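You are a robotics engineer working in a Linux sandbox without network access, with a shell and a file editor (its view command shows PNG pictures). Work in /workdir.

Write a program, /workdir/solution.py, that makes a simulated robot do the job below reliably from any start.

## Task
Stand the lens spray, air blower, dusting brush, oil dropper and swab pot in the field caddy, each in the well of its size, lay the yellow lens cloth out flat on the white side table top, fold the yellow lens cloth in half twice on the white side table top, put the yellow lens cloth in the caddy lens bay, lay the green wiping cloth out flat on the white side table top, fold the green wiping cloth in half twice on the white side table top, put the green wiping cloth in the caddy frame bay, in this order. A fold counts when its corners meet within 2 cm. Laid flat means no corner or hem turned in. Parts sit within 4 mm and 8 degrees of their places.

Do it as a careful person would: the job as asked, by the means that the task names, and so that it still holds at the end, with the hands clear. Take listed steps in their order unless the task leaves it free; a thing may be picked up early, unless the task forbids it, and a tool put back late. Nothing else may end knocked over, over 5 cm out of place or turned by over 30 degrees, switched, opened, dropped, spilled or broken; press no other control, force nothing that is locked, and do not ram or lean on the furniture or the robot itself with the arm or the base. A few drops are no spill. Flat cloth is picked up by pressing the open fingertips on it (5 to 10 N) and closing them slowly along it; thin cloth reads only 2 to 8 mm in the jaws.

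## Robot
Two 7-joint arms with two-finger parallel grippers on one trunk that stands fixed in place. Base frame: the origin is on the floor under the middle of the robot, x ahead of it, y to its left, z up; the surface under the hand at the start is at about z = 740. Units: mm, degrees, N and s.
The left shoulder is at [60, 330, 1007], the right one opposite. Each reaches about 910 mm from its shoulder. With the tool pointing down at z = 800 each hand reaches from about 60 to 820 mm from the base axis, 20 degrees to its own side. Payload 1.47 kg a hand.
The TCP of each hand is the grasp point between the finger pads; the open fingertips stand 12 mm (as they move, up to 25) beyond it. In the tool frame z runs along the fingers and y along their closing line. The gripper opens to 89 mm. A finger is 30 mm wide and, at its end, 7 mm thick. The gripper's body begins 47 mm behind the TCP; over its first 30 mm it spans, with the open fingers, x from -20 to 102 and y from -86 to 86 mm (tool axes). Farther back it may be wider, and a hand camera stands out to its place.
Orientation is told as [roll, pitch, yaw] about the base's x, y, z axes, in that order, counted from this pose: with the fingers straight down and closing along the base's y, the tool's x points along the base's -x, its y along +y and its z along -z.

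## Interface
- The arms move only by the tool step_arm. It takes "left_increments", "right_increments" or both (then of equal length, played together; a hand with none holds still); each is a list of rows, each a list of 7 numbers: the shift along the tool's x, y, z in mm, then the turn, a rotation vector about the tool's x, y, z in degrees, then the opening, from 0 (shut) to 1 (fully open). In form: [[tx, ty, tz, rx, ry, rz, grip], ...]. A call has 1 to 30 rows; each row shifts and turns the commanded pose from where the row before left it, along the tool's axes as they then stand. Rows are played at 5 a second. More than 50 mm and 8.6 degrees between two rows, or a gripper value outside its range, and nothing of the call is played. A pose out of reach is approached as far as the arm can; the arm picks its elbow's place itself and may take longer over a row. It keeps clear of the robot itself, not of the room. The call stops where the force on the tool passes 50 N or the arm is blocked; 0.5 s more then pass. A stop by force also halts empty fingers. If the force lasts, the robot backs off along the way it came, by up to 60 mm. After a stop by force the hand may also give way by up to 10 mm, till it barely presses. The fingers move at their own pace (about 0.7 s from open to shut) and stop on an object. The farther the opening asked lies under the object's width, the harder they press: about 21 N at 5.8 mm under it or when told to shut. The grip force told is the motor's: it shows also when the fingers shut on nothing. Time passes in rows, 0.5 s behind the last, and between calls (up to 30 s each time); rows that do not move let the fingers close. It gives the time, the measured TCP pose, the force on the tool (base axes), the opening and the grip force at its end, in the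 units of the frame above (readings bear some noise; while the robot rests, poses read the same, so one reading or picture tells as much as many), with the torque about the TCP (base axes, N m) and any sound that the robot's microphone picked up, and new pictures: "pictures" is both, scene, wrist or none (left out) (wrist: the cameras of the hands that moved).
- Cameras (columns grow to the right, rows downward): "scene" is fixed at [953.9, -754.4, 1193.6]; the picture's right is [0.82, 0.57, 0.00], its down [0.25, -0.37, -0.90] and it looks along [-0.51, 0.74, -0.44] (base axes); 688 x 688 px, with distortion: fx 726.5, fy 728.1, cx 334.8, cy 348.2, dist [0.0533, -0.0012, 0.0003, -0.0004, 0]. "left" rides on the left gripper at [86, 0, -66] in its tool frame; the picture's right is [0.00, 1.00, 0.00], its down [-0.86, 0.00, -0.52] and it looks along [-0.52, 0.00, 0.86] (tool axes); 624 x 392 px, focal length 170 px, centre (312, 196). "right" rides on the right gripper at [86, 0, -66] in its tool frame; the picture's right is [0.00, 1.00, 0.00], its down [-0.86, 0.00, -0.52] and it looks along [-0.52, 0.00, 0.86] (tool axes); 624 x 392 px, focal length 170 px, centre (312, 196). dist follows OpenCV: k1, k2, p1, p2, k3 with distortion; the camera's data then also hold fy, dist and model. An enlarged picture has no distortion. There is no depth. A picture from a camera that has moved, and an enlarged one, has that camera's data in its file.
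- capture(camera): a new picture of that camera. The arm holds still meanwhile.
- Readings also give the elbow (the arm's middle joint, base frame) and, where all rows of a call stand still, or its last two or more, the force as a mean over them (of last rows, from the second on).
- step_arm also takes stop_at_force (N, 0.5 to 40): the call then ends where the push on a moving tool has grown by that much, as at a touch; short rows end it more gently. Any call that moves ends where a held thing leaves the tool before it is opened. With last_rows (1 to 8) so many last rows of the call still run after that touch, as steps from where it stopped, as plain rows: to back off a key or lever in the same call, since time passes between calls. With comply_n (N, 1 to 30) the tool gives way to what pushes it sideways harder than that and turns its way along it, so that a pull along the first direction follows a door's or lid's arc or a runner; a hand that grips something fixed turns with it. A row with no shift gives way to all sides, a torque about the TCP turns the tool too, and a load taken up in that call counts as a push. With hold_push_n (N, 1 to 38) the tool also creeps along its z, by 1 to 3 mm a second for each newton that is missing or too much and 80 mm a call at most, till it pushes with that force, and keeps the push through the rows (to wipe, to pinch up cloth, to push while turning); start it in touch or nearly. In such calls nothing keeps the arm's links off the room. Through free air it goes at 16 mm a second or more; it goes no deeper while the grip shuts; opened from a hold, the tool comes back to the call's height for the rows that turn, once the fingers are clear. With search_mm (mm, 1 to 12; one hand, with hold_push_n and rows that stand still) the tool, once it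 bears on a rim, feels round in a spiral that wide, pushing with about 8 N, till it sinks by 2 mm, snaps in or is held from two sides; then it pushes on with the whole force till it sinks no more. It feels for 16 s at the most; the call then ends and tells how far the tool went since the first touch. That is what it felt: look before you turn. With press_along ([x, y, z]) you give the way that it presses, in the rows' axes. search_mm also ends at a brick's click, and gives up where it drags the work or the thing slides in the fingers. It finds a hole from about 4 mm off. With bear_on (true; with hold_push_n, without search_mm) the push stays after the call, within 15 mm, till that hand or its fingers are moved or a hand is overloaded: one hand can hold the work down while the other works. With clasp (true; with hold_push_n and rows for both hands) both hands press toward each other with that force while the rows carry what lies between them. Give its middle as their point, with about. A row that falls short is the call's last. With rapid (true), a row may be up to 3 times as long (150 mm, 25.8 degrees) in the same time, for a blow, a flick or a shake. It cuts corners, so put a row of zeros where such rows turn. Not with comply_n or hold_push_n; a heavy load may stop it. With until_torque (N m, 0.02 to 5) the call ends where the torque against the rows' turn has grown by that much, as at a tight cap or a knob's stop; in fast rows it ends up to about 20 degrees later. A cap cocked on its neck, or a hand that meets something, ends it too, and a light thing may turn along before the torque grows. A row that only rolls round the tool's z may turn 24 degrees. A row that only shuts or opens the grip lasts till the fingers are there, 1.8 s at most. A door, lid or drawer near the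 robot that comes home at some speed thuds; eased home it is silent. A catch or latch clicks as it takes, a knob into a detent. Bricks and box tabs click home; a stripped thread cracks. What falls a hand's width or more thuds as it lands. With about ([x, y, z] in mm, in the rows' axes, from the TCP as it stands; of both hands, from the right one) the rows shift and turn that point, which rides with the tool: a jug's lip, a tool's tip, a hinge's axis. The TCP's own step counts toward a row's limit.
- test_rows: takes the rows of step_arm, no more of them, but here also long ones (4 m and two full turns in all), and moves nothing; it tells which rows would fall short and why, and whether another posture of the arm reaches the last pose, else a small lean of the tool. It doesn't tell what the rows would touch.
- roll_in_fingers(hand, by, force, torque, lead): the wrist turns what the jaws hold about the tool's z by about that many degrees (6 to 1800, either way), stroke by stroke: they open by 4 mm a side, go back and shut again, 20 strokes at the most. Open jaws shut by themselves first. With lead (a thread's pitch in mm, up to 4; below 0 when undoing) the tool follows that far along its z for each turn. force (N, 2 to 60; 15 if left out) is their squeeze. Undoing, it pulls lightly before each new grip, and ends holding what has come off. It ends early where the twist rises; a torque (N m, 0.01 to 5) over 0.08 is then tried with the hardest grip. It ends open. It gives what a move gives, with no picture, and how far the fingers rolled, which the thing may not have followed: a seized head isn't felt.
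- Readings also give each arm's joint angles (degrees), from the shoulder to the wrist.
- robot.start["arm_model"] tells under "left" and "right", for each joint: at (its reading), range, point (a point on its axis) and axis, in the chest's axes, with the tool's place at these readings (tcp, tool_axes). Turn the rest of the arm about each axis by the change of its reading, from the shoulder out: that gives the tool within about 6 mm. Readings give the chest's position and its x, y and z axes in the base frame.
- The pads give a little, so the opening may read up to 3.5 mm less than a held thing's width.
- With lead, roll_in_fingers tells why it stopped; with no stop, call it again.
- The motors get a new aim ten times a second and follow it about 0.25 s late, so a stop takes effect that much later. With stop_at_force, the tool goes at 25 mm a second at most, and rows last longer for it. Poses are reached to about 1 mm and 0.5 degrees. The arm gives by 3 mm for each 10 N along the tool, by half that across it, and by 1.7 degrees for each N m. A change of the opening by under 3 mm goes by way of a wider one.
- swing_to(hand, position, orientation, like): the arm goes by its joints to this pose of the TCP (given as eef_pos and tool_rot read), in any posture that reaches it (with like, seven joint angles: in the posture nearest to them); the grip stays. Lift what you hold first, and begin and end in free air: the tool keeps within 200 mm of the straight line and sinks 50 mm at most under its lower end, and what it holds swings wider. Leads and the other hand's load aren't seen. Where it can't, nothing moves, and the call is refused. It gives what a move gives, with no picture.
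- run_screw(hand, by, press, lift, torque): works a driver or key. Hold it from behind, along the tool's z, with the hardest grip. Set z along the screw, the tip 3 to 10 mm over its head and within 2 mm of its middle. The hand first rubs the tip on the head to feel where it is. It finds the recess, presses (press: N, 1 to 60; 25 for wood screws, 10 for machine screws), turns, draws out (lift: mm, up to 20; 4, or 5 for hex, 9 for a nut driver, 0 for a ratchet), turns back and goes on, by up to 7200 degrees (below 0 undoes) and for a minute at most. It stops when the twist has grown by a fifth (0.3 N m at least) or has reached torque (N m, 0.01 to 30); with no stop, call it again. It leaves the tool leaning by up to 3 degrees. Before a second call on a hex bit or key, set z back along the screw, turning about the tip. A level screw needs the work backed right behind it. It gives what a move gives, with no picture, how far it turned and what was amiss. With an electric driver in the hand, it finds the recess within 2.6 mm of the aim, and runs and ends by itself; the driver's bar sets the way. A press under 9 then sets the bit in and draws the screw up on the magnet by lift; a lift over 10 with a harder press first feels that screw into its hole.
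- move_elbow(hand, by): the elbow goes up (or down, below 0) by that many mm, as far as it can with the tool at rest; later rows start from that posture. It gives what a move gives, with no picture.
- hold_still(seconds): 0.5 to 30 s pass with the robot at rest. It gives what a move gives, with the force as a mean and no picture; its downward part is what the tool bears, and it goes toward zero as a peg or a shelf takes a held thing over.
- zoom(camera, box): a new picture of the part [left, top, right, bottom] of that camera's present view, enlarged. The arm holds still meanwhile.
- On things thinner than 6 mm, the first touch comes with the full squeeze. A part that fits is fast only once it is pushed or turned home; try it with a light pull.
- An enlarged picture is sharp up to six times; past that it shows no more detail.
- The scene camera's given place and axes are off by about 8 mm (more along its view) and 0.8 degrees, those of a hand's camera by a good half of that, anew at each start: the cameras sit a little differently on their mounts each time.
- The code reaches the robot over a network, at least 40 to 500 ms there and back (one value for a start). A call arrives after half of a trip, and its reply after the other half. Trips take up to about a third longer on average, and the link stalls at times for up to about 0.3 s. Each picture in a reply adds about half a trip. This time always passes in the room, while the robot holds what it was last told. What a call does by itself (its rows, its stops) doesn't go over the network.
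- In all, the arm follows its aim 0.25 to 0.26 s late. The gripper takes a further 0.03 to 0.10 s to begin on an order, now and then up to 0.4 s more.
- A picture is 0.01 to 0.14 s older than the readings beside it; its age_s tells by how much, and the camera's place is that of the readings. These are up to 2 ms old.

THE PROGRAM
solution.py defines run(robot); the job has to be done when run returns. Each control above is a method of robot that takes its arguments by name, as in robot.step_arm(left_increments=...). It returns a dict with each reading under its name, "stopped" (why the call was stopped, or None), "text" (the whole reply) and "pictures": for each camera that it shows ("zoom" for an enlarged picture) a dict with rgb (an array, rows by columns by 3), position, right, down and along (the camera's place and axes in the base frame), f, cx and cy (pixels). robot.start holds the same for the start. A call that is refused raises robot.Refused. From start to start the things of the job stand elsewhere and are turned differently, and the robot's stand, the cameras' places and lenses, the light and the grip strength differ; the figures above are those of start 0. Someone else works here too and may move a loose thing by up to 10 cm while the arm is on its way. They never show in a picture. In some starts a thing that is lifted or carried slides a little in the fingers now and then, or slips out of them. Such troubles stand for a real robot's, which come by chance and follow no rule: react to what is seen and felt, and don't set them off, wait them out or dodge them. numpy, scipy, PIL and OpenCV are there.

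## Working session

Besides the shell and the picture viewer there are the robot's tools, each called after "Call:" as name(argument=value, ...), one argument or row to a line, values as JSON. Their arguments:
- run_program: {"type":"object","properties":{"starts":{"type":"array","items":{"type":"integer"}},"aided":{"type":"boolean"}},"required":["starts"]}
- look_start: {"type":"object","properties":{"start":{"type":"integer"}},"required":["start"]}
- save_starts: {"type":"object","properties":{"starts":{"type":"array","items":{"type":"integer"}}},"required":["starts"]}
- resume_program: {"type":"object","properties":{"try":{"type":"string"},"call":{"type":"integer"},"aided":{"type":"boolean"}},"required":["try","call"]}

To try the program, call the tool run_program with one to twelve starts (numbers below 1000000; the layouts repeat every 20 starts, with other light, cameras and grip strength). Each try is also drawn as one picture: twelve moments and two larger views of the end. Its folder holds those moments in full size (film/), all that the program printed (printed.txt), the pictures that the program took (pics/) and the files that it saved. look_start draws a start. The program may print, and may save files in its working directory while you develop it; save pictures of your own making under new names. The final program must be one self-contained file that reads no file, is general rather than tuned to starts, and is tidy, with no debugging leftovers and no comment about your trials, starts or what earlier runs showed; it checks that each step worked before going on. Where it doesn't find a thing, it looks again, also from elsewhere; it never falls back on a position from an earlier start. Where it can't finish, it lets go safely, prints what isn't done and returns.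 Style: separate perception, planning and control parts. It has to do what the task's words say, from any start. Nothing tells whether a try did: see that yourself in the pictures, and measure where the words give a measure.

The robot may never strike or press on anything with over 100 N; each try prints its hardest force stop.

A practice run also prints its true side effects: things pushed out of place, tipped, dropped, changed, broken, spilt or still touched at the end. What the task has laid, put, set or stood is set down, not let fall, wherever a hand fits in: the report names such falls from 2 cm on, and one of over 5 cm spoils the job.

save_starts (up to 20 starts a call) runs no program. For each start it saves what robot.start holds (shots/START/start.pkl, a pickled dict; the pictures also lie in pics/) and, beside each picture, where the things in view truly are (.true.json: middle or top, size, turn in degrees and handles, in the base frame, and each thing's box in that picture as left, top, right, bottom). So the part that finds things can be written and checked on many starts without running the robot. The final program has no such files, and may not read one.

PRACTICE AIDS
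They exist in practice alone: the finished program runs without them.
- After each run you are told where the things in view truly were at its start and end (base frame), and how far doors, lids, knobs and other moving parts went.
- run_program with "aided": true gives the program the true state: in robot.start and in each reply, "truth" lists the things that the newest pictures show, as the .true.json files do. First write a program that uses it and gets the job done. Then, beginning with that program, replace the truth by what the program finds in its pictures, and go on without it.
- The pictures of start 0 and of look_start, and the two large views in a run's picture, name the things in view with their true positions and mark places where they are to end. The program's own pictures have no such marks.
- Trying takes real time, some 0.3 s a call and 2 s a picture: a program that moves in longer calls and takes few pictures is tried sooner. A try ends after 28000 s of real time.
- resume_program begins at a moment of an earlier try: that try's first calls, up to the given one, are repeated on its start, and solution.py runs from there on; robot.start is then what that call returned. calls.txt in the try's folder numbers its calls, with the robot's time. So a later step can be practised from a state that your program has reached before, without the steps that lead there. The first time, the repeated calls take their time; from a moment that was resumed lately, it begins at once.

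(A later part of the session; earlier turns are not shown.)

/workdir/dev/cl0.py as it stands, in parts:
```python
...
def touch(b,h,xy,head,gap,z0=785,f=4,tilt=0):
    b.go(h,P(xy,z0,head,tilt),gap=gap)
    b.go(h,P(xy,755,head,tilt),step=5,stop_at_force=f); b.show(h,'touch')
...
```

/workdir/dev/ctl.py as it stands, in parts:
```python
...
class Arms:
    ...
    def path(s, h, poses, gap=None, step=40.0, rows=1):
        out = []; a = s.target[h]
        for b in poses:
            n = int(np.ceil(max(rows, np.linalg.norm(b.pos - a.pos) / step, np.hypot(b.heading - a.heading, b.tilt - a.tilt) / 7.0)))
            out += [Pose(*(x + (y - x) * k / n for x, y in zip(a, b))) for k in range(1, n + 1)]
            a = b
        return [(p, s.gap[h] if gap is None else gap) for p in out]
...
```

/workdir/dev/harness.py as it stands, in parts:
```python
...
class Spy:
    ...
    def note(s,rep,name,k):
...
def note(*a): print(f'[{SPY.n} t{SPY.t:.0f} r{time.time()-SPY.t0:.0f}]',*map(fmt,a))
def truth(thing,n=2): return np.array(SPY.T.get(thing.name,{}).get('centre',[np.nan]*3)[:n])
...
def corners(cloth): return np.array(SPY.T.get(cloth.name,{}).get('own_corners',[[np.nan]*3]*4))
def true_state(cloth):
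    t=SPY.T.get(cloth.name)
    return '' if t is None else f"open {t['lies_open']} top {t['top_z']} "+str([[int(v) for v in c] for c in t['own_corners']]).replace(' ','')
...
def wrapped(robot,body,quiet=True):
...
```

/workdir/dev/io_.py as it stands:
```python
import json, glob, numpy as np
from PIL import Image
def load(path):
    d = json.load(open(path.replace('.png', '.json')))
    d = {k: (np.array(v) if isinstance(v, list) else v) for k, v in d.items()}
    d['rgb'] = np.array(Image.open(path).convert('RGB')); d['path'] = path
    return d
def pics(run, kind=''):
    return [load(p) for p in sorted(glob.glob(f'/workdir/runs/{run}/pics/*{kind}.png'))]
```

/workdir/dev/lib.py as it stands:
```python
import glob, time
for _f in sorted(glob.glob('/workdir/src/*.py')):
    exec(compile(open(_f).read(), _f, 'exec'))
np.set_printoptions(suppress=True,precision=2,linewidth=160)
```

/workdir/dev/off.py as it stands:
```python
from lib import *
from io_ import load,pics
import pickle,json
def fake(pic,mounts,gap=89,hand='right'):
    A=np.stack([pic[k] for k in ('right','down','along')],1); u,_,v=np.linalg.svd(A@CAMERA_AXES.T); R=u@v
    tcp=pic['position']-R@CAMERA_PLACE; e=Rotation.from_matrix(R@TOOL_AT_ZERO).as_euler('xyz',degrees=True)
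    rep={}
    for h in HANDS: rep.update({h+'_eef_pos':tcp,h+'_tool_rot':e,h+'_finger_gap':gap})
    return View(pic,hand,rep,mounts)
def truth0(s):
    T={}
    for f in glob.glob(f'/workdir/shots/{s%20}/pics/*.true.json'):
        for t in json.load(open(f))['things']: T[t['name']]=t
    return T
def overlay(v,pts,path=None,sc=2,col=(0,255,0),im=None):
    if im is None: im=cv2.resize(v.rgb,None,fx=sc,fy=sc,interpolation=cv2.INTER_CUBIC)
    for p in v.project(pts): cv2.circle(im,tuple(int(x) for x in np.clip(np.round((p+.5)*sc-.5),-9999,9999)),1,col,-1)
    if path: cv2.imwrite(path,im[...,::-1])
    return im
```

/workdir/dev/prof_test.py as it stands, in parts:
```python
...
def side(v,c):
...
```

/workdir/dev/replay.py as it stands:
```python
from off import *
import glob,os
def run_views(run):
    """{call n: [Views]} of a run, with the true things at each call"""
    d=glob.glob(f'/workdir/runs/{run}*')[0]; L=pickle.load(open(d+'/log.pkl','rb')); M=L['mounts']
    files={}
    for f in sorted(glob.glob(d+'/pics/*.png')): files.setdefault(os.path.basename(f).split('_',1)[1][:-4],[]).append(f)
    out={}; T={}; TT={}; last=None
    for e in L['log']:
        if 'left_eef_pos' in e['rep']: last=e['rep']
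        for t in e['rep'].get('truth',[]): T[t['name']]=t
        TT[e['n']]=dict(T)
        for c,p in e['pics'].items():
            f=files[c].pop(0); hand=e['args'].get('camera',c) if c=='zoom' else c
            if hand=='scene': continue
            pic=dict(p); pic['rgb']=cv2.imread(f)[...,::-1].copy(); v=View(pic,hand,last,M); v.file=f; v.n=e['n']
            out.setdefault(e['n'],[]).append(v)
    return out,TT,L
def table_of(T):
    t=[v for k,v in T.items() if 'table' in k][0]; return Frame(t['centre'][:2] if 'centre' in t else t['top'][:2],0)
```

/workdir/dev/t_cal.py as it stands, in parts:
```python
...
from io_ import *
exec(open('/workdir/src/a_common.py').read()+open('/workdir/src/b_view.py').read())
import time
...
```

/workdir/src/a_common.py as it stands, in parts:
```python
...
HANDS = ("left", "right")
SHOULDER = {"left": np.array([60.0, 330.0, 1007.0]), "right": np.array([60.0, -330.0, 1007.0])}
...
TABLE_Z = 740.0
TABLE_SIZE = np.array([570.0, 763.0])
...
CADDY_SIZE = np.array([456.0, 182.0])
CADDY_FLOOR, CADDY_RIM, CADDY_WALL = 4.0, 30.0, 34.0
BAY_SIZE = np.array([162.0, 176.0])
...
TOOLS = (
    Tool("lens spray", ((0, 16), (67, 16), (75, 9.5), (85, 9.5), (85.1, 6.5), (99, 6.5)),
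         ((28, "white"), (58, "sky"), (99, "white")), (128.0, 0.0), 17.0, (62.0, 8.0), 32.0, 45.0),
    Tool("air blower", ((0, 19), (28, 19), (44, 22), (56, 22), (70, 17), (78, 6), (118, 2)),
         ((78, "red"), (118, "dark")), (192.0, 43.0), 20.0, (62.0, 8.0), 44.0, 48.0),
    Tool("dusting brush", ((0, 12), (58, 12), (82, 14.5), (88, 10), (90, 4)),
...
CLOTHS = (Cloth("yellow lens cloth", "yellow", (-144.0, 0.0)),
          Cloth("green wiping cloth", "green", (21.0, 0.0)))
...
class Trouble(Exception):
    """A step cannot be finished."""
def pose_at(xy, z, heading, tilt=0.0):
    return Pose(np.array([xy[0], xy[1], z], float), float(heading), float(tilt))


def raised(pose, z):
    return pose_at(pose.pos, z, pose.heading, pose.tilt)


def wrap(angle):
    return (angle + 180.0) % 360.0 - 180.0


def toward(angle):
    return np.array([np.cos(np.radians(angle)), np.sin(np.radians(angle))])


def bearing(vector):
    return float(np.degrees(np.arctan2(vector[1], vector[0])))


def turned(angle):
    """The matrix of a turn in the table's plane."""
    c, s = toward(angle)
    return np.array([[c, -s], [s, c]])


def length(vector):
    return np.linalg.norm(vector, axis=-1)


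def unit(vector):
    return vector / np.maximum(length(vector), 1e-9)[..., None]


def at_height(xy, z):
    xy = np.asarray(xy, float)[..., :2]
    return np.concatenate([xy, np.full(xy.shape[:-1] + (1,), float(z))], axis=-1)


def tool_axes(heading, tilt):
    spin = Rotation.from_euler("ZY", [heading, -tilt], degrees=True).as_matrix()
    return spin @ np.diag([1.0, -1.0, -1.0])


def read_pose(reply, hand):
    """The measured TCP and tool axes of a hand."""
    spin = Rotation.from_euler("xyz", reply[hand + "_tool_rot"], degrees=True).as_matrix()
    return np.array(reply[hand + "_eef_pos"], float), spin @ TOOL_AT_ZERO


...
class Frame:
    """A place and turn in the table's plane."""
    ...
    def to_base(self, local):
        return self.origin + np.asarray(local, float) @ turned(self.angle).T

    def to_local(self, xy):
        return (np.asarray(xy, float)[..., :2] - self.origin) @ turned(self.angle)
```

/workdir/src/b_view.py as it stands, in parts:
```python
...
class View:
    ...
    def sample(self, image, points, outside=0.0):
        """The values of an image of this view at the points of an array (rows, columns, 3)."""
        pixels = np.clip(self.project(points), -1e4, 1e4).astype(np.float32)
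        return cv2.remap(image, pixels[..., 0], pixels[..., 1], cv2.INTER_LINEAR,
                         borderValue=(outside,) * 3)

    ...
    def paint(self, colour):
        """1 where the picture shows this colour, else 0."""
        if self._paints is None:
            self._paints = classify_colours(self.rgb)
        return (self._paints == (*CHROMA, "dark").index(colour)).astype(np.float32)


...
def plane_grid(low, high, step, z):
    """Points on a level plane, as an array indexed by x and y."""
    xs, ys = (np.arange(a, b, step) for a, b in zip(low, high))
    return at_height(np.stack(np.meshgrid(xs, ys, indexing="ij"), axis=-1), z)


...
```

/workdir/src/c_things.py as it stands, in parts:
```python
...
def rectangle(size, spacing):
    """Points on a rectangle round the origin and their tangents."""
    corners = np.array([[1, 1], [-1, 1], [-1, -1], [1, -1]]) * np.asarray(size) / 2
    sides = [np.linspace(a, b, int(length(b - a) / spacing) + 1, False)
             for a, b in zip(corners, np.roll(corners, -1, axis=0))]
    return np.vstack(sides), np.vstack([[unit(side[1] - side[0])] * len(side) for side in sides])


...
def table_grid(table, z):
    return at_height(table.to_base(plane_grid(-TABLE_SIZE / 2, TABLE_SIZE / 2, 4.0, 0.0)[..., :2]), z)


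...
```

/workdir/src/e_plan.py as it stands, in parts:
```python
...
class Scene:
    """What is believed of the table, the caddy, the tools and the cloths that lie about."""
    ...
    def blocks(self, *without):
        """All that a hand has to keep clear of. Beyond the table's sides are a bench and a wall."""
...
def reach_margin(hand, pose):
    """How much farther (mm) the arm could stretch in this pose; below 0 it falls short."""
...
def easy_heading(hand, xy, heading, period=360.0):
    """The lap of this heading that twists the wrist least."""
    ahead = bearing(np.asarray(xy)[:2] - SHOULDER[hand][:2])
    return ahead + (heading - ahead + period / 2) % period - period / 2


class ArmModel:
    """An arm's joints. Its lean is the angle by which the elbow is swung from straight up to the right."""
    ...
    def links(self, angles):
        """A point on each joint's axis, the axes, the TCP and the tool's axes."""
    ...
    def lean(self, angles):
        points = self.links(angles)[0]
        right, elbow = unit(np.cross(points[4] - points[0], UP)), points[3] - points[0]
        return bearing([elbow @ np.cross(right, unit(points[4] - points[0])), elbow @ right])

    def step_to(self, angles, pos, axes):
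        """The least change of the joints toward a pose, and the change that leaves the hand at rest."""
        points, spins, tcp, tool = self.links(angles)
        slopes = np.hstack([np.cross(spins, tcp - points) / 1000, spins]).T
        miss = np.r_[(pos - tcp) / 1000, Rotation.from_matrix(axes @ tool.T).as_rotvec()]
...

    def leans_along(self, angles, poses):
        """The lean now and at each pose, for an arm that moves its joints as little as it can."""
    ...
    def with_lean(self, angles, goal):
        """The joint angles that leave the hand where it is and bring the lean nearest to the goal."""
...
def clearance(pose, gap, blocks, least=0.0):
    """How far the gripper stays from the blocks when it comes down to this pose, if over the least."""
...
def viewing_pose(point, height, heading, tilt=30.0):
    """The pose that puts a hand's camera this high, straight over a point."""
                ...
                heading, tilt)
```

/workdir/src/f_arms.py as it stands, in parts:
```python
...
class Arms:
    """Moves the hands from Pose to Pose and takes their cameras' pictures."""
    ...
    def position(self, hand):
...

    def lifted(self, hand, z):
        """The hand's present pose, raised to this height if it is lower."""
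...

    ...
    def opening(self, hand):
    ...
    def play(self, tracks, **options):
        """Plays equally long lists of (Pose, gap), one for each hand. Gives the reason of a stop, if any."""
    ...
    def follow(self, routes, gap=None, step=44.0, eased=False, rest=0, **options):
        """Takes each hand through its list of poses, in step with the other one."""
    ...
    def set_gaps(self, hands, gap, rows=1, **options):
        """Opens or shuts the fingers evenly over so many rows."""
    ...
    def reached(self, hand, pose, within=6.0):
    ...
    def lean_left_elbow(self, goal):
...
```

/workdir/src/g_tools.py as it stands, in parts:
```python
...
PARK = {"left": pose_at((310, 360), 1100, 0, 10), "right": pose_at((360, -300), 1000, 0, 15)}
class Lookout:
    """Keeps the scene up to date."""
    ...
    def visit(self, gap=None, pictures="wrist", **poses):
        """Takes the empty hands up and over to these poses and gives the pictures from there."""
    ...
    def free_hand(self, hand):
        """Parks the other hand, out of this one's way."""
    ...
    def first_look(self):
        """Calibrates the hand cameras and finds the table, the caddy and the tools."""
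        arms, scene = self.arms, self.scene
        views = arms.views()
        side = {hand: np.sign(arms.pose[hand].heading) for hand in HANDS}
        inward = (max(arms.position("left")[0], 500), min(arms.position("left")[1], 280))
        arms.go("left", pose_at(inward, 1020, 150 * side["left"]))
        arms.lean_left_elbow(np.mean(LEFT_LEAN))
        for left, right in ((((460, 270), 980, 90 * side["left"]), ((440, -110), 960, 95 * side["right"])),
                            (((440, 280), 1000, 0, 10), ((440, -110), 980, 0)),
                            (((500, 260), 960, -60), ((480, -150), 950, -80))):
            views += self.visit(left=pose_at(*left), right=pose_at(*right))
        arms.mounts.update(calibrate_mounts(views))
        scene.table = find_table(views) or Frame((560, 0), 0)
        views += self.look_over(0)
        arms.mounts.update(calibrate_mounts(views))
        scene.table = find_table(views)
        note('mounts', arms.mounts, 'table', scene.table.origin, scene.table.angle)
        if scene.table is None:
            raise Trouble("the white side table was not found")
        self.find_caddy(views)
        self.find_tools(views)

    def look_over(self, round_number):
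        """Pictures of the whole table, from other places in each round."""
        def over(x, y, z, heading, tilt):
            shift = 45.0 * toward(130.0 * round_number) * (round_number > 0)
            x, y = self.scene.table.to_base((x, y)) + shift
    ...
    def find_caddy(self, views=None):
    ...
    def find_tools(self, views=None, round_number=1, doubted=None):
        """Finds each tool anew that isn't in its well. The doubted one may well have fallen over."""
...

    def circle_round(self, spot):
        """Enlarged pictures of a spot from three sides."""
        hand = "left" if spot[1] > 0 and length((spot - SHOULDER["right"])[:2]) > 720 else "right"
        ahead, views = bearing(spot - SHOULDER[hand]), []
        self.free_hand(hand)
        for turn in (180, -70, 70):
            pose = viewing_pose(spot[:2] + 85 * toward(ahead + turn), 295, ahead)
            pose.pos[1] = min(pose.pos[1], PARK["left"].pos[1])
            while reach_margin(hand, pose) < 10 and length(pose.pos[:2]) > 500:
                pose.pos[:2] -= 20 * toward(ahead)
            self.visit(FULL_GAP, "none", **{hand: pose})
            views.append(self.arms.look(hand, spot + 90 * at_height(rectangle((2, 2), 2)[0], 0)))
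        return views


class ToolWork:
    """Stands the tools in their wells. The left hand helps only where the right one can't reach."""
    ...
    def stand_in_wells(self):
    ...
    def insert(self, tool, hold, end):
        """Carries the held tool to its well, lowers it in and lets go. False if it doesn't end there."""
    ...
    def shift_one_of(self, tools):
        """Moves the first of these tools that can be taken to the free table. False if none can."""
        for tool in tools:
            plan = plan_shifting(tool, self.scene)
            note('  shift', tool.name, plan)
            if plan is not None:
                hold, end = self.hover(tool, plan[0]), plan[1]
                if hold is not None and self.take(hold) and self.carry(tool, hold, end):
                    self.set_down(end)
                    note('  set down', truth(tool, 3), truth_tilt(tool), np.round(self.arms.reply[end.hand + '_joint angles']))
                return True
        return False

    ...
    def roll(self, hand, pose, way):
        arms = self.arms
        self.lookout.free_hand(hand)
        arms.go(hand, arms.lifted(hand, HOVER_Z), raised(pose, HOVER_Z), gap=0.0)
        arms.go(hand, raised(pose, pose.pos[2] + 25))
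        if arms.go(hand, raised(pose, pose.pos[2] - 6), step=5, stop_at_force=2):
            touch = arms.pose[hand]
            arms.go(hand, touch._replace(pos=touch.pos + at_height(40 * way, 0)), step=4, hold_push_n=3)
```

```bash
cd /workdir; cat > src/d_cloth.py <<'E'


# ======================================================================================
# Perception: the cloths
# ======================================================================================

CLOTH_SIDE = 247.0

# A point that juts out of an outline, and how much (0 to 1) it looks like a corner of the cloth.
Tip = namedtuple("Tip", "place sharpness")


class Outline:
    """The shape that a cloth shows from above, on a grid of 1 mm that begins at `origin`."""

    def __init__(self, contour, shape, origin):
        self.mask = cv2.drawContours(np.zeros(shape, np.uint8), [contour], 0, 1, -1)
        self.origin, self.rim = origin, contour[:, 0, ::-1] + origin
        self.points = np.argwhere(self.mask) + origin
        self.middle, self.area = self.points.mean(axis=0), len(self.points)
        self._depths = cv2.distanceTransform(self.mask, cv2.DIST_L2, 5)
        box = cv2.minAreaRect(self.rim.astype(np.float32))
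        self.box, self.size = cv2.boxPoints(box).astype(float), np.sort(box[1])

    def _at(self, image, points):
        cells = np.moveaxis(np.asarray(points) - self.origin, -1, 0)
        return ndimage.map_coordinates(image, cells, order=1)

    def depth(self, points):
        """How far inside the outline each point lies."""
        return self._at(self._depths, points)

    def openings(self, radius):
        """The outline's inner angle at each point of its rim, judged within this radius."""
        disc = (length(plane_grid((-radius,) * 2, (radius + 1,) * 2, 1.0, 0.0)) <= radius) * 1.0
        return 360 * self._at(cv2.filter2D(self.mask.astype(np.float32), -1, disc / disc.sum()), self.rim)

    def tips(self):
        near, far = self.openings(16), self.openings(36)
        jutting, tips = 165.0 - (near + far) / 2, []
        while jutting.max() > 0 and len(tips) < 10:
            index = jutting.argmax()
            blunt = max(near[index] - 8, far[index])
            tips.append(Tip(self.rim[index], float(1 / (1 + np.exp((blunt - 110) / 6)))))
            jutting[length(self.rim - self.rim[index]) < 40] = 0.0
        return tips

    def corner_gaps(self):
        """How far the outline stays from each corner of the rectangle round it."""
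        return length(self.rim[:, None] - self.box).min(axis=0)

    def edge_middles(self):
        return (self.box + np.roll(self.box, 1, axis=0)) / 2

    def is_flat(self):
        return (self.size[0] > CLOTH_SIDE - 8 and self.area > 0.955 * CLOTH_SIDE ** 2
                and self.corner_gaps().max() < 14)

    def is_halved(self):
        return (abs(self.size - (CLOTH_SIDE / 2, CLOTH_SIDE)).max() < 14
                and self.area > 0.92 * self.size.prod())

    def is_quartered(self):
        return abs(self.size - CLOTH_SIDE / 2).max() < 22 and self.area > 0.8 * self.size.prod()


def over_table(table, points, margin):
    return (abs(table.to_local(points)) < TABLE_SIZE / 2 - margin).all(axis=-1)


def find_cloth(views, cloth, table):
    """Roughly where a cloth lies on the table, as its middle and radius, or None."""
    points = table_grid(table, TABLE_Z + 10)
    seen = sum(view.sample(view.free, points) for view in views)
    votes = sum(view.sample(view.paint(cloth.colour) * view.free, points) for view in views)
    labels, count = ndimage.label(votes > 0.5 * np.maximum(seen, 1.0))
    patch = max((points[labels == label, :2] for label in range(1, count + 1)), key=len, default=[])
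    if len(patch) < 120:
        return None
    return patch.mean(axis=0), float(np.percentile(length(patch - patch.mean(axis=0)), 90))


def find_outline(view, cloth, table, z):
    """A cloth's outline in a view from above, and whether all of it shows. None if none of it does."""
    grid = plane_grid(view.place[:2] - 330, view.place[:2] + 330, 1.0, z)
    mask = (view.sample(view.paint(cloth.colour), grid) > 0.5) & over_table(table, grid, -20)
    mask = cv2.morphologyEx(mask.astype(np.uint8), cv2.MORPH_CLOSE, np.ones((3, 3)))
    contours, _ = cv2.findContours(mask, cv2.RETR_EXTERNAL, cv2.CHAIN_APPROX_NONE)
    contour = max(contours, key=cv2.contourArea, default=None)
    if contour is None or cv2.contourArea(contour) < 2000:
        return None, False
    shown = cv2.erode((view.sample(view.free, grid) > 0.99).astype(np.uint8), np.ones((7, 7)))
    whole = bool(shown[contour[:, 0, 1], contour[:, 0, 0]].all())
    return Outline(contour, mask.shape, grid[0, 0, :2]), whole
E
cat > src/e_plan2.py <<'E'


# ======================================================================================
# Planning: the cloths' ways
# ======================================================================================

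PINCH_Z = 772.0   # the TCP's height with nearly shut fingertips just over the table
CORNER_GAP = 26.0

# Where a hand pinches: its pose, the jaws' gap, and the way toward the finger that stays in place.
Pinch = namedtuple("Pinch", "pose gap anchor")


def lane(scene):
    """The near end of the free strip beside the caddy, along which the cloths are laid."""
    near_edge = scene.table.origin[0] - TABLE_SIZE[0] / 2
    caddy_side = scene.caddy.to_base(rectangle(CADDY_SIZE, 500)[0])[:, 1].max()
    return np.array([max(near_edge + 30, 310), caddy_side + 162])


def within_reach(hand, pose, tilts=(0, 10, 20, 30, 40)):
    """The pose, tilted by as little more as brings it within reach, or None."""
    trials = (pose._replace(tilt=pose.tilt + tilt) for tilt in tilts)
    return next((trial for trial in trials if reach_margin(hand, trial) > 8), None)


def pinch_near(hand, outline, tip, line, margin, scene):
    """The pinch nearest to a tip that has both fingertips on the cloth, the inner one along `line`
    from the outer one. None if the hand can't get there."""
    finger = (CORNER_GAP / 2 + 3.5) * toward(line)
    spots = outline.points[length(outline.points - tip) < 70]
    spots = spots[(np.minimum(outline.depth(spots + finger), outline.depth(spots - finger)) >= margin)
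                  & over_table(scene.table, spots, 25)]
    if not len(spots):
        return None
    spot = spots[length(spots - tip).argmin()]
    if spot[1] > scene.table.origin[1] + TABLE_SIZE[1] / 2 - 95:
        return None
    in_caddy = (abs(scene.caddy.to_local(spot)) < CADDY_SIZE / 2).all()
    pose = pose_at(spot, PINCH_Z + CADDY_FLOOR * in_caddy, easy_heading(hand, spot, line + 90, 180))
    pose = within_reach(hand, pose, (0, 10, 20))
    if pose is None or clearance(pose, CORNER_GAP, scene.blocks()) < 6:
        return None
    return Pinch(pose, CORNER_GAP, toward(line))


def pair_worth(outline, a, b, trailing):
    """How likely two tips are neighbouring corners, or will at least lay some bare."""
    span = length(a.place - b.place)
    across = (outline.points[::7] - a.place) @ turned(90) @ unit(b.place - a.place)
    beyond = min((across > 8).mean(), (across < -8).mean())
    side_long = np.exp(-((span - CLOTH_SIDE + 5) / 22) ** 2)
    behind = unit((a.place + b.place) / 2 - outline.middle) @ trailing
    return (a.sharpness + b.sharpness + 2 * a.sharpness * b.sharpness * side_long
            + min(span, CLOTH_SIDE) / 100 - 1.5 * (span > CLOTH_SIDE + 22) - 2 * beyond + 0.6 * behind)


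def plan_pair(outline, scene, trailing, luck):
    """A Pinch for each hand, at the two tips by which the cloth is best hung out, or None."""
    choices = []
    for left, right in itertools.permutations(outline.tips(), 2):
        turn = abs(wrap(bearing(left.place - right.place) - 90))
        if turn < 95 and length(left.place - right.place) > 170:
            choices.append((pair_worth(outline, left, right, trailing) - turn / 120 + luck(),
                            left.place, right.place))
    margin = 9 if outline.area > 0.45 * CLOTH_SIDE ** 2 else 13
    for worth, left, right in sorted(choices, key=lambda choice: -choice[0]):
        line = bearing(left - right)
        pinches = {"left": pinch_near("left", outline, left, line + 180, margin, scene),
                   "right": pinch_near("right", outline, right, line, margin, scene)}
        if all(pinches.values()) and length(pinches["left"].pose.pos - pinches["right"].pose.pos) > 130:
            note('  pair', left, right, worth)
            return pinches
    return None


def plan_single(outline, scene, luck):
    """A Pinch for one hand, at a tip of the cloth if one can be got at, else farther in, or None."""
    tips = sorted(outline.tips(), key=lambda tip: -tip.sharpness - luck())
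    inner = outline.points[::max(outline.area // 12, 1)]
    for place in [tip.place for tip in tips] + sorted(inner, key=lambda _: luck()):
        for hand, turn in itertools.product(HANDS, (0, 45, -45, 90)):
            pinch = pinch_near(hand, outline, place, bearing(outline.middle - place) + turn, 13, scene)
            if pinch is not None:
                note('  single', hand, place)
                return {hand: pinch}
    return None


def carried(poses, middle, z, turn=0.0, span=None):
    """The poses of hands that hold a cloth, moved together to have their middle there, turned, and
    set this far apart."""
    centre = np.mean([pose.pos[:2] for pose in poses.values()], axis=0)
    moved = {}
    for hand, pose in poses.items():
        arm = turned(turn) @ (pose.pos[:2] - centre)
        goal = pose_at(middle + (arm if span is None else unit(arm) * span / 2), z, pose.heading + turn)
        moved[hand] = within_reach(hand, goal) or goal._replace(tilt=40.0)
    return moved


def plan_halving(outline):
    """Pinches at the middles of a flat cloth's left and right edges."""
    middles = outline.edge_middles()
    left, right = middles[middles[:, 1].argmax()], middles[middles[:, 1].argmin()]
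    inward, heading = 14.0 * unit(right - left), bearing(left - right)
    return {"left": Pinch(pose_at(left + inward, PINCH_Z, heading), 34.0, np.zeros(2)),
            "right": Pinch(pose_at(right - inward, PINCH_Z, heading), 34.0, np.zeros(2))}


def plan_quartering(outline):
    """The pinch at the middle of a halved cloth's fold, which lies on its far side."""
    middles = outline.edge_middles()
    fold, inward = middles[middles[:, 0].argmax()], unit(outline.box.mean(axis=0) - middles[middles[:, 0].argmax()])
    return {"right": Pinch(pose_at(fold + 16 * inward, PINCH_Z, bearing(-inward)), 40.0, np.zeros(2))}


def plan_lifting(outline, skew=37.0):
    """The grasp round a quartered cloth's far corner, where its two folds meet, and the way from there
    to its loose corners. Jaws set askew like this keep the layers from shifting."""
    index = outline.box[:, 0].argmax()
    apex = outline.rim[length(outline.rim - outline.box[index]).argmin()]
    diagonal = unit(outline.box[index - 2] - outline.box[index])
    inward = turned(-skew) @ diagonal
    pose = pose_at(apex + 16 * turned(90) @ inward, PINCH_Z - 3, bearing(inward) - 90)
    pose = pose._replace(heading=easy_heading("right", apex, pose.heading))
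    return {"right": Pinch(pose, 40.0, inward)}, diagonal


def sloping_run(end, way, heading, tilt, stations):
    """The poses of a hand that lays what hangs from it, at (distance before the end, height)."""
    return [pose_at(end - before * toward(way), z, heading, tilt) for before, z in stations]
E
cat > src/h_cloths.py <<'E'


# ======================================================================================
# Control: laying out, folding and stowing the cloths
# ======================================================================================

class ClothWork:
    """Every move hangs a cloth from the fingers and lays it down along a slope, so that it trails flat."""

    def __init__(self, arms, lookout):
        self.arms, self.lookout, self.scene = arms, lookout, lookout.scene
        self.random = np.random.default_rng(0)
        self.place = self.trailing = None

    def stow(self, cloth):
        """Lays a cloth flat, folds it twice and puts it in its bay; begins anew where a step miscarries."""
        self.place, self.trailing = self.scene.heaps.pop(cloth).frame.origin, np.zeros(2)
        outline = self.look(cloth)
        for _ in range(ROUNDS):
            outline = self.lay_flat(cloth, outline)
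            for step, worked in ((self.halve, Outline.is_halved), (self.quarter, Outline.is_quartered),
                                 (self.put_in_bay, lambda seen: self.in_bay(cloth, seen))):
                outline, done = self.attempt(cloth, step, outline)
                note('STEP', step.__name__, done, worked(outline))
                if not (done and worked(outline)):
                    break
            else:
                return
        raise Trouble(f"the {cloth.name} did not keep its folds")

    def look(self, cloth):
        outline = self.lookout.cloth_outline(cloth, self.place)
        self.place = outline.middle
        note('SEEN', cloth.colour, outline.area, outline.size, outline.corner_gaps(), true_state(cloth))
        return outline

    def attempt(self, cloth, step, outline):
        """Does a step, again if its pinch came up empty. Gives the new outline and whether it was done."""
        for _ in range(3):
            done = step(cloth, outline)
            outline = self.look(cloth)
            if done:
                break
        return outline, done

    def lay_flat(self, cloth, outline):
        for count in range(LAYS):
            if count and outline.is_flat():
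                return outline

            def luck():
                return self.random.uniform(0.0, 0.01 + 0.4 * max(count - 3, 0))

            pair = plan_pair(outline, self.scene, self.trailing, luck)
            pinches = pair or plan_single(outline, self.scene, luck)
            if pinches is None:
                raise Trouble(f"the {cloth.name} lies out of reach")
            if self.pinch(pinches):
                (self.hang_out if pair else self.draw_out)(outline, list(pinches))
            outline = self.look(cloth)
        raise Trouble(f"the {cloth.name} could not be laid flat")

    def held(self, hands):
        return {hand: self.arms.pose[hand] for hand in hands}

    def move(self, *keys, **options):
        """Takes the hands through these sets of poses, and on to the last if the cloth slips on the way."""
        routes = {hand: [key[hand] for key in keys] for hand in keys[0]}
        for _ in range(3):
            stopped = self.arms.follow(routes, eased=True, **options)
            if not stopped or "left the tool" not in stopped:
                return
            routes = {hand: route[-1:] for hand, route in routes.items()}

    def pinch(self, pinches, push=7.0):
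        """Gathers cloth between the fingers. False, and up again, unless each hand has got some."""
        arms, gap = self.arms, next(iter(pinches.values())).gap
        if len(pinches) == 1:
            self.lookout.free_hand(*pinches)
        arms.follow({hand: [arms.lifted(hand, 900), raised(pinch.pose, 900), raised(pinch.pose, 810)]
                     for hand, pinch in pinches.items()}, gap=gap)
        arms.follow({hand: [pinch.pose] for hand, pinch in pinches.items()}, step=20, rest=1)
        if all(arms.reached(hand, pinch.pose) for hand, pinch in pinches.items()):
            pressing = {"hold_push_n": push} if push else {}
            if push:
                arms.set_gaps(pinches, gap, 3, **pressing)
            gaps = [*np.linspace(gap, 8, int(gap / 5) + 1)[1:], 0.0, 0.0, 0.0, 0.0]
            arms.play({hand: [(shifted_by(arms.pose[hand], pinch.anchor * (gap - max(each, 2)) / 2), each)
                              for each in gaps] for hand, pinch in pinches.items()}, **pressing)
            note('  pinched', [(arms.opening(hand), arms.position(hand)) for hand in pinches])
            if all(arms.opening(hand) > 0.5 for hand in pinches):
                return True
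            self.release(pinches, gap)
        note('  not pinched', [arms.position(hand) - pinch.pose.pos for hand, pinch in pinches.items()])
        return False

    def release(self, hands, gap, spread=0.0):
        """Opens the fingers and lifts them. With spread 1, only the outer fingers of two hands move."""
        arms, poses = self.arms, self.held(hands)
        middle = np.mean([pose.pos[:2] for pose in poses.values()], axis=0)
        note('  release', [(arms.opening(hand), arms.position(hand)) for hand in hands])
        arms.play({hand: [(shifted_by(pose, spread * unit(pose.pos[:2] - middle) * each / 2), each)
                          for each in (gap / 3, gap * 2 / 3, gap, gap)] for hand, pose in poses.items()})
        arms.follow({hand: [raised(arms.pose[hand], arms.pose[hand].pos[2] + 50)] for hand in hands}, step=25)

    def draw_out(self, outline, hands):
        """Lifts a heap by one point and lays it at a slant across the lane."""
        hand, near = hands[0], lane(self.scene)
        start, end = near + (((20, 190), (270, -100)) if hand == "left" else ((20, -100), (270, 60)))
        poses = self.held(hands)
        here = poses[hand].pos[:2]
        while reach_margin(hand, pose_at(end, PINCH_Z, bearing(end - SHOULDER[hand][:2]))) < 10:
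            end = end + 10 * unit(start - end)
        turn = easy_heading(hand, end, bearing(end - start) + 90, 180) - poses[hand].heading
        self.move(carried(poses, (here + outline.middle) / 2, 900),
                  carried(poses, (outline.middle + start) / 2, 1060, turn / 2),
                  carried(poses, start, 1130, turn), rest=1)
        self.move(carried(poses, start + 0.1 * (end - start), 1090, turn),
                  carried(poses, end + 0.1 * (start - end), 790, turn), carried(poses, end, PINCH_Z, turn))
        self.release(hands, CORNER_GAP)
        self.place, self.trailing = (start + end) / 2, unit(start - end)

    def hang_out(self, outline, hands):
        """Lifts a cloth by two points, draws the edge between them taut and lays it along the lane."""
        arms, poses = self.arms, self.held(hands)
        left, right = (poses[hand].pos[:2] for hand in HANDS)
        middle, turn = (left + right) / 2, wrap(90 - bearing(left - right))
        way = np.array([-np.sign((turned(turn) @ (outline.middle - middle))[0]), 0.0])
        start, end = (lane(self.scene) + (147.5, 0) + 147.5 * side * way for side in (-1, 1))
        self.move(carried(poses, (middle + outline.middle) / 2, 880, 0.2 * turn),
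                  carried(poses, middle + 0.7 * (start - middle), 1020, 0.7 * turn),
                  carried(poses, start, 1040, turn), rest=2)
        taut = carried(poses, start, 1040, turn, max(270, length(left - right)))
        arms.follow({hand: [pose] for hand, pose in taut.items()}, step=3, stop_at_force=2.0)
        span = length((arms.position("left") - arms.position("right"))[:2]) - 6
        note('  span', length(left - right), span, turn, way)
        end += (0, max(span / 2 - 120, 0))
        self.move(*(carried(poses, place, z, turn, span) for place, z in
                    ((start + 10 * way, 995), (end - 50 * way, 785), (end, PINCH_Z - 2))))
        self.release(hands, CORNER_GAP, spread=1.0)
        self.place, self.trailing = end - 115 * way, -way

    def halve(self, cloth, outline):
        """Lifts the cloth by its middle line, so that its halves hang together, and lays it down."""
        if not self.pinch(plan_halving(outline)):
            return False
        poses, end = self.held(HANDS), lane(self.scene) + (200, 0)
        left, right = (poses[hand].pos[:2] for hand in HANDS)
        middle, turn = (left + right) / 2, wrap(90 - bearing(left - right))
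        self.move(carried(poses, middle, 850), carried(poses, (middle + end - (160, 0)) / 2, 900, turn / 2),
                  carried(poses, end - (160, 0), 900, turn), step=30, rest=2)
        self.move(*(carried(poses, end - (before, 0), z, turn) for before, z in
                    ((140, 868), (40, 785), (0, PINCH_Z - 2))), step=30)
        self.release(HANDS, 20.0)
        self.place, self.trailing = end - (60, 0), np.array([-1.0, 0.0])
        return True

    def quarter(self, cloth, outline):
        """Lifts the halved cloth by the middle of its fold and lays it down with its corners trailing."""
        if not self.pinch(plan_quartering(outline), push=8.0):
            return False
        pose, end = self.arms.pose["right"], lane(self.scene) + (235, 0)
        inward = -toward(pose.heading)
        run = sloping_run(end, 0, 90, 45, ((225, 935), (200, 918), (150, 897), (30, 785), (0, 774)))
        self.glide(pose_at(pose.pos[:2] + 10 * inward, 850, pose.heading, 13),
                   pose_at(pose.pos[:2] + 40 * inward, 940, 0.7 * pose.heading + 27, 36), run[0], rest=1)
        self.glide(*run[1:], step=35)
        self.release(["right"], 20.0)
        self.place = end - (64, 0)
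        return True

    def put_in_bay(self, cloth, outline):
        """Lifts the quartered cloth by its folded corner and lays it along the diagonal of its bay."""
        pinches, diagonal = plan_lifting(outline, SKEW)
        if not self.pinch(pinches, push=0.0):
            return False
        pose, caddy = self.arms.pose["right"], self.scene.caddy
        way = caddy.angle - 47
        run = sloping_run(caddy.to_base(cloth.bay) + 62 * toward(way), way, way + 90, BAY_TILT,
                          ((225, 960), (200, 925), (150, 903), (20, 790), (0, 778)))
        note('  bay room', clearance(run[-1], 16, self.scene.blocks()))
        self.glide(pose_at(pose.pos[:2] + 40 * diagonal, 850, pose.heading, 0.6 * BAY_TILT),
                   pose_at(pose.pos[:2] + 100 * diagonal, 960, (pose.heading + way + 90) / 2, BAY_TILT), run[0], rest=1)
        self.glide(*run[1:], step=30)
        self.release(["right"], 16.0)
        self.place = caddy.to_base(cloth.bay)
        return True

    def glide(self, *poses, **options):
        self.move(*({"right": pose} for pose in poses), **options)

    def in_bay(self, cloth, outline):
        inside = abs(self.scene.caddy.to_local(outline.rim) - cloth.bay) < BAY_SIZE / 2 + 6
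        return bool(inside.all()) and outline.is_quartered()


ROUNDS, LAYS, SKEW, BAY_TILT = 4, 12, 37.0, 35.0
E
python3 - <<'E'
p='/workdir/src/a_common.py'; s=open(p).read()
s=s.replace('''def wrap(angle):''','''def shifted_by(pose, shift):
    return pose_at(pose.pos[:2] + shift, pose.pos[2], pose.heading, pose.tilt)


def wrap(angle):''')
open(p,'w').write(s)
p='/workdir/src/g_tools.py'; s=open(p).read()
s=s.replace('''        self.find_caddy(views)
        self.find_tools(views)
''','''        self.find_caddy(views)
        self.find_tools(views)
        for cloth in CLOTHS:
            middle, radius = self.find_cloth(cloth, views)
            note(cloth.name, middle, radius, truth(cloth))
            scene.heaps[cloth] = Block(Frame(middle, 0), np.zeros(2), radius, TABLE_Z + 30)
''')
s=s.replace('''    def circle_round(self, spot):''','''    def find_cloth(self, cloth, views=None):
        for round_number in range(1, 4):
            found = find_cloth(views or self.look_over(round_number), cloth, self.scene.table)
            if found is not None:
                return found
            views = None
        raise Trouble(f"the {cloth.name} was not found")

    def cloth_outline(self, cloth, place):
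        """Looks at a cloth from straight above, beginning where it is believed to be."""
        arms, scene, best = self.arms, self.scene, None
        for _ in range(4):
            by_caddy = scene.caddy.to_local(place)[1] < CADDY_SIZE[1] / 2
            hand, other = HANDS[::-1] if by_caddy else HANDS
            pose = viewing_pose(place, 290 if by_caddy else 370, 0, 10)
            pose.pos[1] = min(pose.pos[1], scene.table.origin[1] + TABLE_SIZE[1] / 2 - 120)
            while reach_margin(hand, pose) < 10 and pose.pos[0] > 400:
                pose.pos[0] -= 20
            self.visit(None, "none", **{hand: pose, other: PARK[other]})
            frame = place + rectangle((2, 2), 2)[0] * (130 if by_caddy else 180)
            view = arms.look(hand, None if best else at_height(frame, TABLE_Z))
            outline, whole = find_outline(view, cloth, scene.table, TABLE_Z + 2 + CADDY_FLOOR * by_caddy)
            if outline is not None and whole and length(outline.middle - place) < 70:
                return outline
            best = outline or best
            place = self.find_cloth(cloth)[0] if outline is None else outline.middle
        if best is None:
            raise Trouble(f"the {cloth.name} was not found")
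        return best

    def circle_round(self, spot):''')
s=s.replace("arms.go(hand, touch._replace(pos=touch.pos + at_height(40 * way, 0)), step=4, hold_push_n=3)","arms.go(hand, shifted_by(touch, 40 * way), step=4, hold_push_n=3)")
s=s.replace('''            touch = arms.pose[hand]
            arms.go(hand, shifted_by(touch, 40 * way)''','''            arms.go(hand, shifted_by(arms.pose[hand], 40 * way)''')
s=s.replace("view = arms.look(hand, None if best else at_height(frame, TABLE_Z))","view = arms.look(hand, at_height(frame, TABLE_Z))")
s=s.replace("(130 if by_caddy else 180)","((130 if by_caddy else 180) + 40 * count)").replace('''        for _ in range(4):
            by_caddy''','''        for count in range(4):
            by_caddy''')
open(p,'w').write(s)
E
cat > solution.py <<'E'
import sys; sys.path.insert(0,'/workdir/dev')
from harness import *
def body(robot):
    lib.ROUNDS=1; lib.LAYS=7
    arms=Arms(robot); lookout=Lookout(arms); lookout.first_look(); ToolWork(arms,lookout).stand_in_wells()
    work=ClothWork(arms,lookout)
    for cloth in CLOTHS:
        try: work.stow(cloth)
        except Trouble as e: note('TROUBLE',e)
def run(robot): wrapped(robot,body)
E
cat > /tmp/t5.py <<'E'
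import sys; sys.path.insert(0,'/workdir/dev')
from replay import *
import lib; lib.note=print
V,TT,L=run_views('021_start13'); T=TT[20]
views=[v for n in sorted(V) if n<12 for v in V[n] if 'zoom' not in v.file]
sc=Scene(); sc.table=Frame(T['white side table top']['top'][:2],0); sc.caddy=Frame(T['field caddy']['centre'][:2],0); sc.seated=set(TOOLS)
for c in CLOTHS:
    print(find_cloth(views,c,sc.table),T[c.name]['centre'])
    v=min(views,key=lambda v:length(v.place[:2]-T[c.name]['centre'][:2])); o,w=find_outline(v,c,sc.table,742); print(v.place,o.area,o.size,w,o.tips())
    t=time.time(); print(plan_pair(o,sc,np.zeros(2),lambda:0)); print(plan_single(o,sc,lambda:0),time.time()-t)
print(lane(sc),plan_halving(o),plan_quartering(o),plan_lifting(o))
A=ArmModel(pickle.load(open('/workdir/shots/18/start.pkl','rb')),'left'); q=np.array([-21.,-34,31,153,25,28,-10]); t=time.time()
print(A.lean(q),A.leans_along(q,[pose_at((471+13*i,278-2*i),980,2*i,30-i) for i in range(11)]),time.time()-t); w=A.with_lean(q,45); print(w,A.lean(w),A.links(w)[2],A.links(q)[2])
E
python3 /tmp/t5.py | sed 's/array//g; s/np.float64//g' | cut -c1-700
```

```text
(([417.25, 358.71]), 87.8109646653084) [418.0, 363.0, 755.0]
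[ 446.23  327.82 1159.52] 15115 [106.39 209.62] True [Tip(place=([489.23, 266.82]), sharpness=0.8518869876861572), Tip(place=([419.23, 459.82]), sharpness=0.650273859500885), Tip(place=([347.23, 397.82]), sharpness=0.026826653629541397), Tip(place=([449.23, 256.82]), sharpness=0.038451239466667175), Tip(place=([446.23, 428.82]), sharpness=0.0037222937680780888), Tip(place=([382.23, 314.82]), sharpness=0.0032117438968271017), Tip(place=([455.23, 380.82]), sharpness=6.006889452692121e-05)]
  pair [419.23 459.82] [489.23 266.82] 3.439098435639576
{'left': Pinch(pose=Pose(pos=([422.23, 427.82, 772.  ]), heading=19.935419658576407, tilt=0.0), gap=26.0, anchor=([ 0.34, -0.94])), 'right': Pinch(pose=Pose(pos=([457.23, 285.82, 772.  ]), heading=19.93541965857638, tilt=10.0), gap=26.0, anchor=([-0.34,  0.94]))}
  single left [489.23 266.82]
{'left': Pinch(pose=Pose(pos=([462.23, 285.82, 772.  ]), heading=38.11832298653658, tilt=0.0), gap=26.0, anchor=([-0.62,  0.79]))} 0.07561159133911133
(([556.95, 363.19]), 68.05854749215544) [565.0, 372.0, 757.0]
[ 587.99  280.98 1053.86] 15965 [135.8 157.3] True [Tip(place=([473.99, 393.98]), sharpness=0.22066177427768707), Tip(place=([623.99, 397.98]), sharpness=0.16286592185497284), Tip(place=([620.99, 313.98]), sharpness=0.11767454445362091), Tip(place=([524.99, 438.98]), sharpness=0.028740569949150085), Tip(place=([579.99, 289.98]), sharpness=0.010421422310173512), Tip(place=([484.99, 352.98]), sharpness=0.00021773262415081263)]
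None
  single left [473.99 393.98]
{'left': Pinch(pose=Pose(pos=([501.99, 380.98, 772.  ]), heading=70.67080859990682, tilt=0.0), gap=26.0, anchor=([ 0.94, -0.33]))} 0.06578636169433594Traceback (most recent call last):
  File "/tmp/t5.py", line 11, in <module>
    print(lane(sc),plan_halving(o),plan_quartering(o),plan_lifting(o))
          ~~~~^^^^
  File "/workdir/src/e_plan2.py", line 17, in lane
    caddy_side = scene.caddy.to_base(rectangle(CADDY_SIZE, 500)[0])[:, 1].max()
                                     ~~~~~~~~~^^^^^^^^^^^^^^^^^
  File "/workdir/src/c_things.py", line 34, in rectangle
    return np.vstack(sides), np.vstack([[unit(side[1] - side[0])] * len(side) for side in sides])
                                              ~~~~^^^
IndexError: index 1 is out of bounds for axis 0 with size 1
```

```bash
cd /workdir; python3 - <<'E'
import re
def sub(p,*pairs):
    s=open(p).read()
    for a,b in pairs:
        assert a in s,(p,a)
        s=s.replace(a,b)
    open(p,'w').write(s)
sub('src/a_common.py',('def tool_axes(','''def box_corners(size):
    return np.array([[1, 1], [-1, 1], [-1, -1], [1, -1]]) * np.asarray(size, float) / 2


def tool_axes('''))
sub('src/c_things.py',("corners = np.array([[1, 1], [-1, 1], [-1, -1], [1, -1]]) * np.asarray(size) / 2","corners = box_corners(size)"))
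sub('src/g_tools.py',("spot + 90 * at_height(rectangle((2, 2), 2)[0], 0)","spot + at_height(box_corners(180), 0)"),
 ("place + rectangle((2, 2), 2)[0] * ((130 if by_caddy else 180) + 40 * count)","place + box_corners((260 if by_caddy else 360) + 80 * count)"))
sub('src/e_plan2.py',("rectangle(CADDY_SIZE, 500)[0]","box_corners(CADDY_SIZE)"),
 ("def pinch_near(hand, outline, tip, line, margin, scene):","def pinch_near(hand, outline, tip, line, heading, margin, scene):"),
 ("easy_heading(hand, spot, line + 90, 180))\n    pose = within_reach(hand, pose, (0, 10, 20))","heading)\n    pose = within_reach(hand, pose, (0, 10, 20))"),
 ("line = bearing(left - right)\n","heading = wrap(bearing(left - right) - 90)\n"),
 ('left, line + 180, margin','left, heading - 90, heading, margin'),('right, line, margin','right, heading + 90, heading, margin'),
 ("            pinch = pinch_near(hand, outline, place, bearing(outline.middle - place) + turn, 13, scene)","            line = bearing(outline.middle - place) + turn\n            pinch = pinch_near(hand, outline, place, line, easy_heading(hand, place, line + 90, 180),\n                               13, scene)"))
E
cp /dev/null /dev/null; cat > dev/ed.py <<'E'
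def sub(p,*pairs):
    p='/workdir/'+p; s=open(p).read()
    for a,b in pairs:
        assert a in s,(p,a)
        s=s.replace(a,b)
    open(p,'w').write(s)
def cut(p,start,end,new):
    p='/workdir/'+p; s=open(p).read(); a=s.index(start); b=s.index(end,a+1) if end else len(s)
    open(p,'w').write(s[:a]+new+s[b:])
E
python3 /tmp/t5.py | sed 's/array//g; s/np.float64//g' | cut -c1-700 | tail -3; python3 -m pyflakes --version 2>&1 | head -1
```

```text
[310. 126.] {'left': Pinch(pose=Pose(pos=([518.93, 415.12, 772.  ]), heading=131.09951089137007, tilt=0.0), gap=34.0, anchor=([0., 0.])), 'right': Pinch(pose=Pose(pos=([603.93, 317.68, 772.  ]), heading=131.09951089137007, tilt=0.0), gap=34.0, anchor=([0., 0.]))} {'right': Pinch(pose=Pose(pos=([602.62, 319.19, 772.  ]), heading=-48.90048910862992, tilt=0.0), gap=40.0, anchor=([0., 0.]))} ({'right': Pinch(pose=Pose(pos=([611.66, 331.69, 769.  ]), heading=44.90410741614747, tilt=0.0), gap=40.0, anchor=([-0.71,  0.71]))}, ([-0.99,  0.14]))
20.102574766215387 [20.1  19.79 19.54 19.09 18.38 17.36 15.92 13.95 11.22  7.3   1.45 -5.93] 0.008684158325195312
[-46.43 -48.15  52.57 149.69  55.03  41.67 -31.34] 44.29506244048694 [473.79 275.34 985.25] [473.76 275.36 985.3 ]
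python3.13: No module named pyflakescp: '/dev/null' and '/dev/null' are the same file
```

```bash
cd /workdir; cat > dev/fake.py <<'E'
from off import *
import lib
lib.truth=lambda *a:0; lib.truth_tilt=lambda *a:0; lib.true_state=lambda *a:''; lib.corners=lambda *a:0
class Fake:
    class Refused(Exception): pass
    def __init__(s,n):
        s.start=pickle.load(open(f'/workdir/shots/{n}/start.pkl','rb')); s.M={h:ArmModel(s.start,h) for h in HANDS}
        s.q={h:np.array(s.start[h+'_joint angles'],float) for h in HANDS}; s.p={h:read_pose(s.start,h) for h in HANDS}; s.gap={h:89. for h in HANDS}; s.n=0; s.maxy=0; s.warn=[]
    def rep(s,stopped=None):
        s.n+=1; r=dict(stopped=stopped,pictures={},text='')
        for h in HANDS:
            r.update({h+'_eef_pos':s.p[h][0].copy(),h+'_tool_rot':Rotation.from_matrix(s.p[h][1]@TOOL_AT_ZERO).as_euler('xyz',degrees=True),h+'_finger_gap':max(s.gap[h],1.5),h+'_force':[0,0,0],h+'_joint angles':s.q[h].copy(),h+'_elbow':s.M[h].links(s.q[h])[0][3]})
        return r
    def step_arm(s,left_increments=(),right_increments=(),**k):
        if left_increments and right_increments: assert len(left_increments)==len(right_increments)
        for i in range(max(len(left_increments),len(right_increments))):
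            assert i<30
            for h,rows in (('left',left_increments),('right',right_increments)):
                if rows:
                    r=np.array(rows[i]); assert length(r[:3])<=50 and length(r[3:6])<=8.6 and 0<=r[6]<=1
                    p,R=s.p[h]; s.p[h]=(p+R@r[:3],R@Rotation.from_rotvec(r[3:6],degrees=True).as_matrix()); s.gap[h]=r[6]*89
                    for f in (.3,.5,1,1): s.q[h]=s.q[h]+f*s.M[h].step_to(s.q[h],*s.p[h])[0]
                    P,_,t,_=s.M[h].links(s.q[h]); lo,hi=np.transpose(s.M[h].joints['range'])
                    if length(t-s.p[h][0])>3 or (s.q[h]<lo).any() or (s.q[h]>hi).any(): s.warn.append((s.n,h,np.round(s.p[h][0]),np.round(s.q[h])))
                    if h=='left': s.maxy=max(s.maxy,P[3,1])
            if k.get('stop_at_force')==2 and length(s.p['left'][0]-s.p['right'][0])>228: return s.rep('force')
        return s.rep()
    def swing_to(s,hand,position,orientation,like):
        q=np.array(like)
        for _ in range(30): q=q+.5*s.M[hand].step_to(q,*s.p[hand])[0]
        s.q[hand]=q; return s.rep()
    def move_elbow(s,hand,by):
        M=s.M[hand]; z=M.links(s.q[hand])[0][3,2]+by; c=[M.with_lean(s.q[hand],g) for g in range(15,75,5)]
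        s.q[hand]=min(c,key=lambda q:abs(M.links(q)[0][3,2]-z)); return s.rep()
def poly(pts):
    pts=np.array(pts,float); o=pts.min(0)-20; c=np.round(pts-o).astype(np.int32)[:,::-1]; m=np.zeros((500,500),np.uint8); cv2.fillPoly(m,[c],1)
    return Outline(cv2.findContours(m,cv2.RETR_EXTERNAL,cv2.CHAIN_APPROX_NONE)[0][0],m.shape,o)
E
cat > /tmp/t6.py <<'E'
import sys; sys.path.insert(0,'/workdir/dev')
from fake import *
for n in (1,4,5,8,10,14,18):
    R=Fake(n); lib.note=(lambda *a:print(R.n,*a)) if len(sys.argv)>1 else lambda *a:None
    T=truth0(n); arms=Arms(R); lo=Lookout(arms); sc=lo.scene; tb=np.array(T['white side table top']['top'][:2]); sc.table=Frame(tb,0); sc.caddy=Frame(tb+(-22,-275),0); sc.seated=set(TOOLS)
    side={h:np.sign(arms.pose[h].heading) for h in HANDS}
    arms.go("left", pose_at((500,280), 1020, 150*side['left'])); arms.lean_left_elbow(42); lo.visit(left=pose_at((460,270),980,0),right=pose_at((440,-110),980,0))
    near=lane(sc); w=ClothWork(arms,lo)
    for c,h in zip(CLOTHS,((-143,215),(5,224))):
        sc.heaps[c]=Block(Frame(tb+h,0),0,0,0)
        seq=[poly(tb+h+np.array([[-80,20],[0,60],[70,30],[60,-50],[-20,-50]])),poly(near+np.array([[30,170],[190,110],[275,-105],[70,-30]])),
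             poly(near+np.array([[55,125],[260,125],[300,80],[300,-80],[260,-125],[55,-125]])),poly(near+(115,0)+box_corners(247)),poly(near+(140,0)+box_corners((124,247))),
             poly(near+(170,9)+box_corners(124)@turned(55).T),poly(sc.caddy.to_base(c.bay)+box_corners(124))]
        def look(cloth,place):
            by=sc.caddy.to_local(place)[1]<91; hand,other=HANDS[::-1] if by else HANDS; lo.visit(None,'none',**{hand:viewing_pose(place,290 if by else 370,0,10),other:PARK[other]}); return seq.pop(0)
        lo.cloth_outline=look; w.stow(c)
    print(n,tb,'calls',R.n,'max elbow y',round(R.maxy),len(R.warn),R.warn[:1],R.warn[-1:])
E
python3 /tmp/t6.py | sed 's/array//g; s/np.float64//g' | cut -c1-300
```

```text
1 [660.  98.] calls 127 max elbow y 244 451 [(59, 'right', ([654.,  86., 900.]), ([ 33.,  66.,  10.,  26., -10.,  88., -26.]))] [(119, 'right', ([654.,  86., 840.]), ([ 36.,  51.,  -1.,  63.,   1.,  66., -28.]))]
4 [560. 198.] calls 130 max elbow y 237 505 [(59, 'right', ([559., 186., 900.]), ([ 41.,  51.,   0.,  54.,   2.,  75., -14.]))] [(129, 'right', ([486., -77., 950.]), ([ 41., 110.,   8., -76., -20., 136.,  23.]))]
5 [560.  98.] calls 126 max elbow y 235 0 [] []
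8 [510.  99.] calls 130 max elbow y 349 6 [(65, 'right', ([ 280., -107.,  906.]), ([ 38., -54.,  21., 182.,  33.,  17., -16.]))] [(65, 'right', ([ 351., -184.,  817.]), ([ 78., -25., -58., 181.,  18., -21., -44.]))]
10 [510. 148.] calls 132 max elbow y 235 0 [] []
14 [610. 148.] calls 127 max elbow y 316 449 [(57, 'right', ([604., 136., 900.]), ([ 43.,  85.,  10., -10., -11., 105., -23.]))] [(119, 'right', ([604., 136., 900.]), ([ 37.,  50.,   6.,  55.,  -5.,  75., -20.]))]
18 [610.  99.] calls 128 max elbow y 348 1 [(123, 'right', ([493.,  14., 960.]), ([-52.,  -3.,  91., 133.,  32.,  14., -36.]))] [(123, 'right', ([493.,  14., 960.]), ([-52.,  -3.,  91., 133.,  32.,  14., -36.]))]
```

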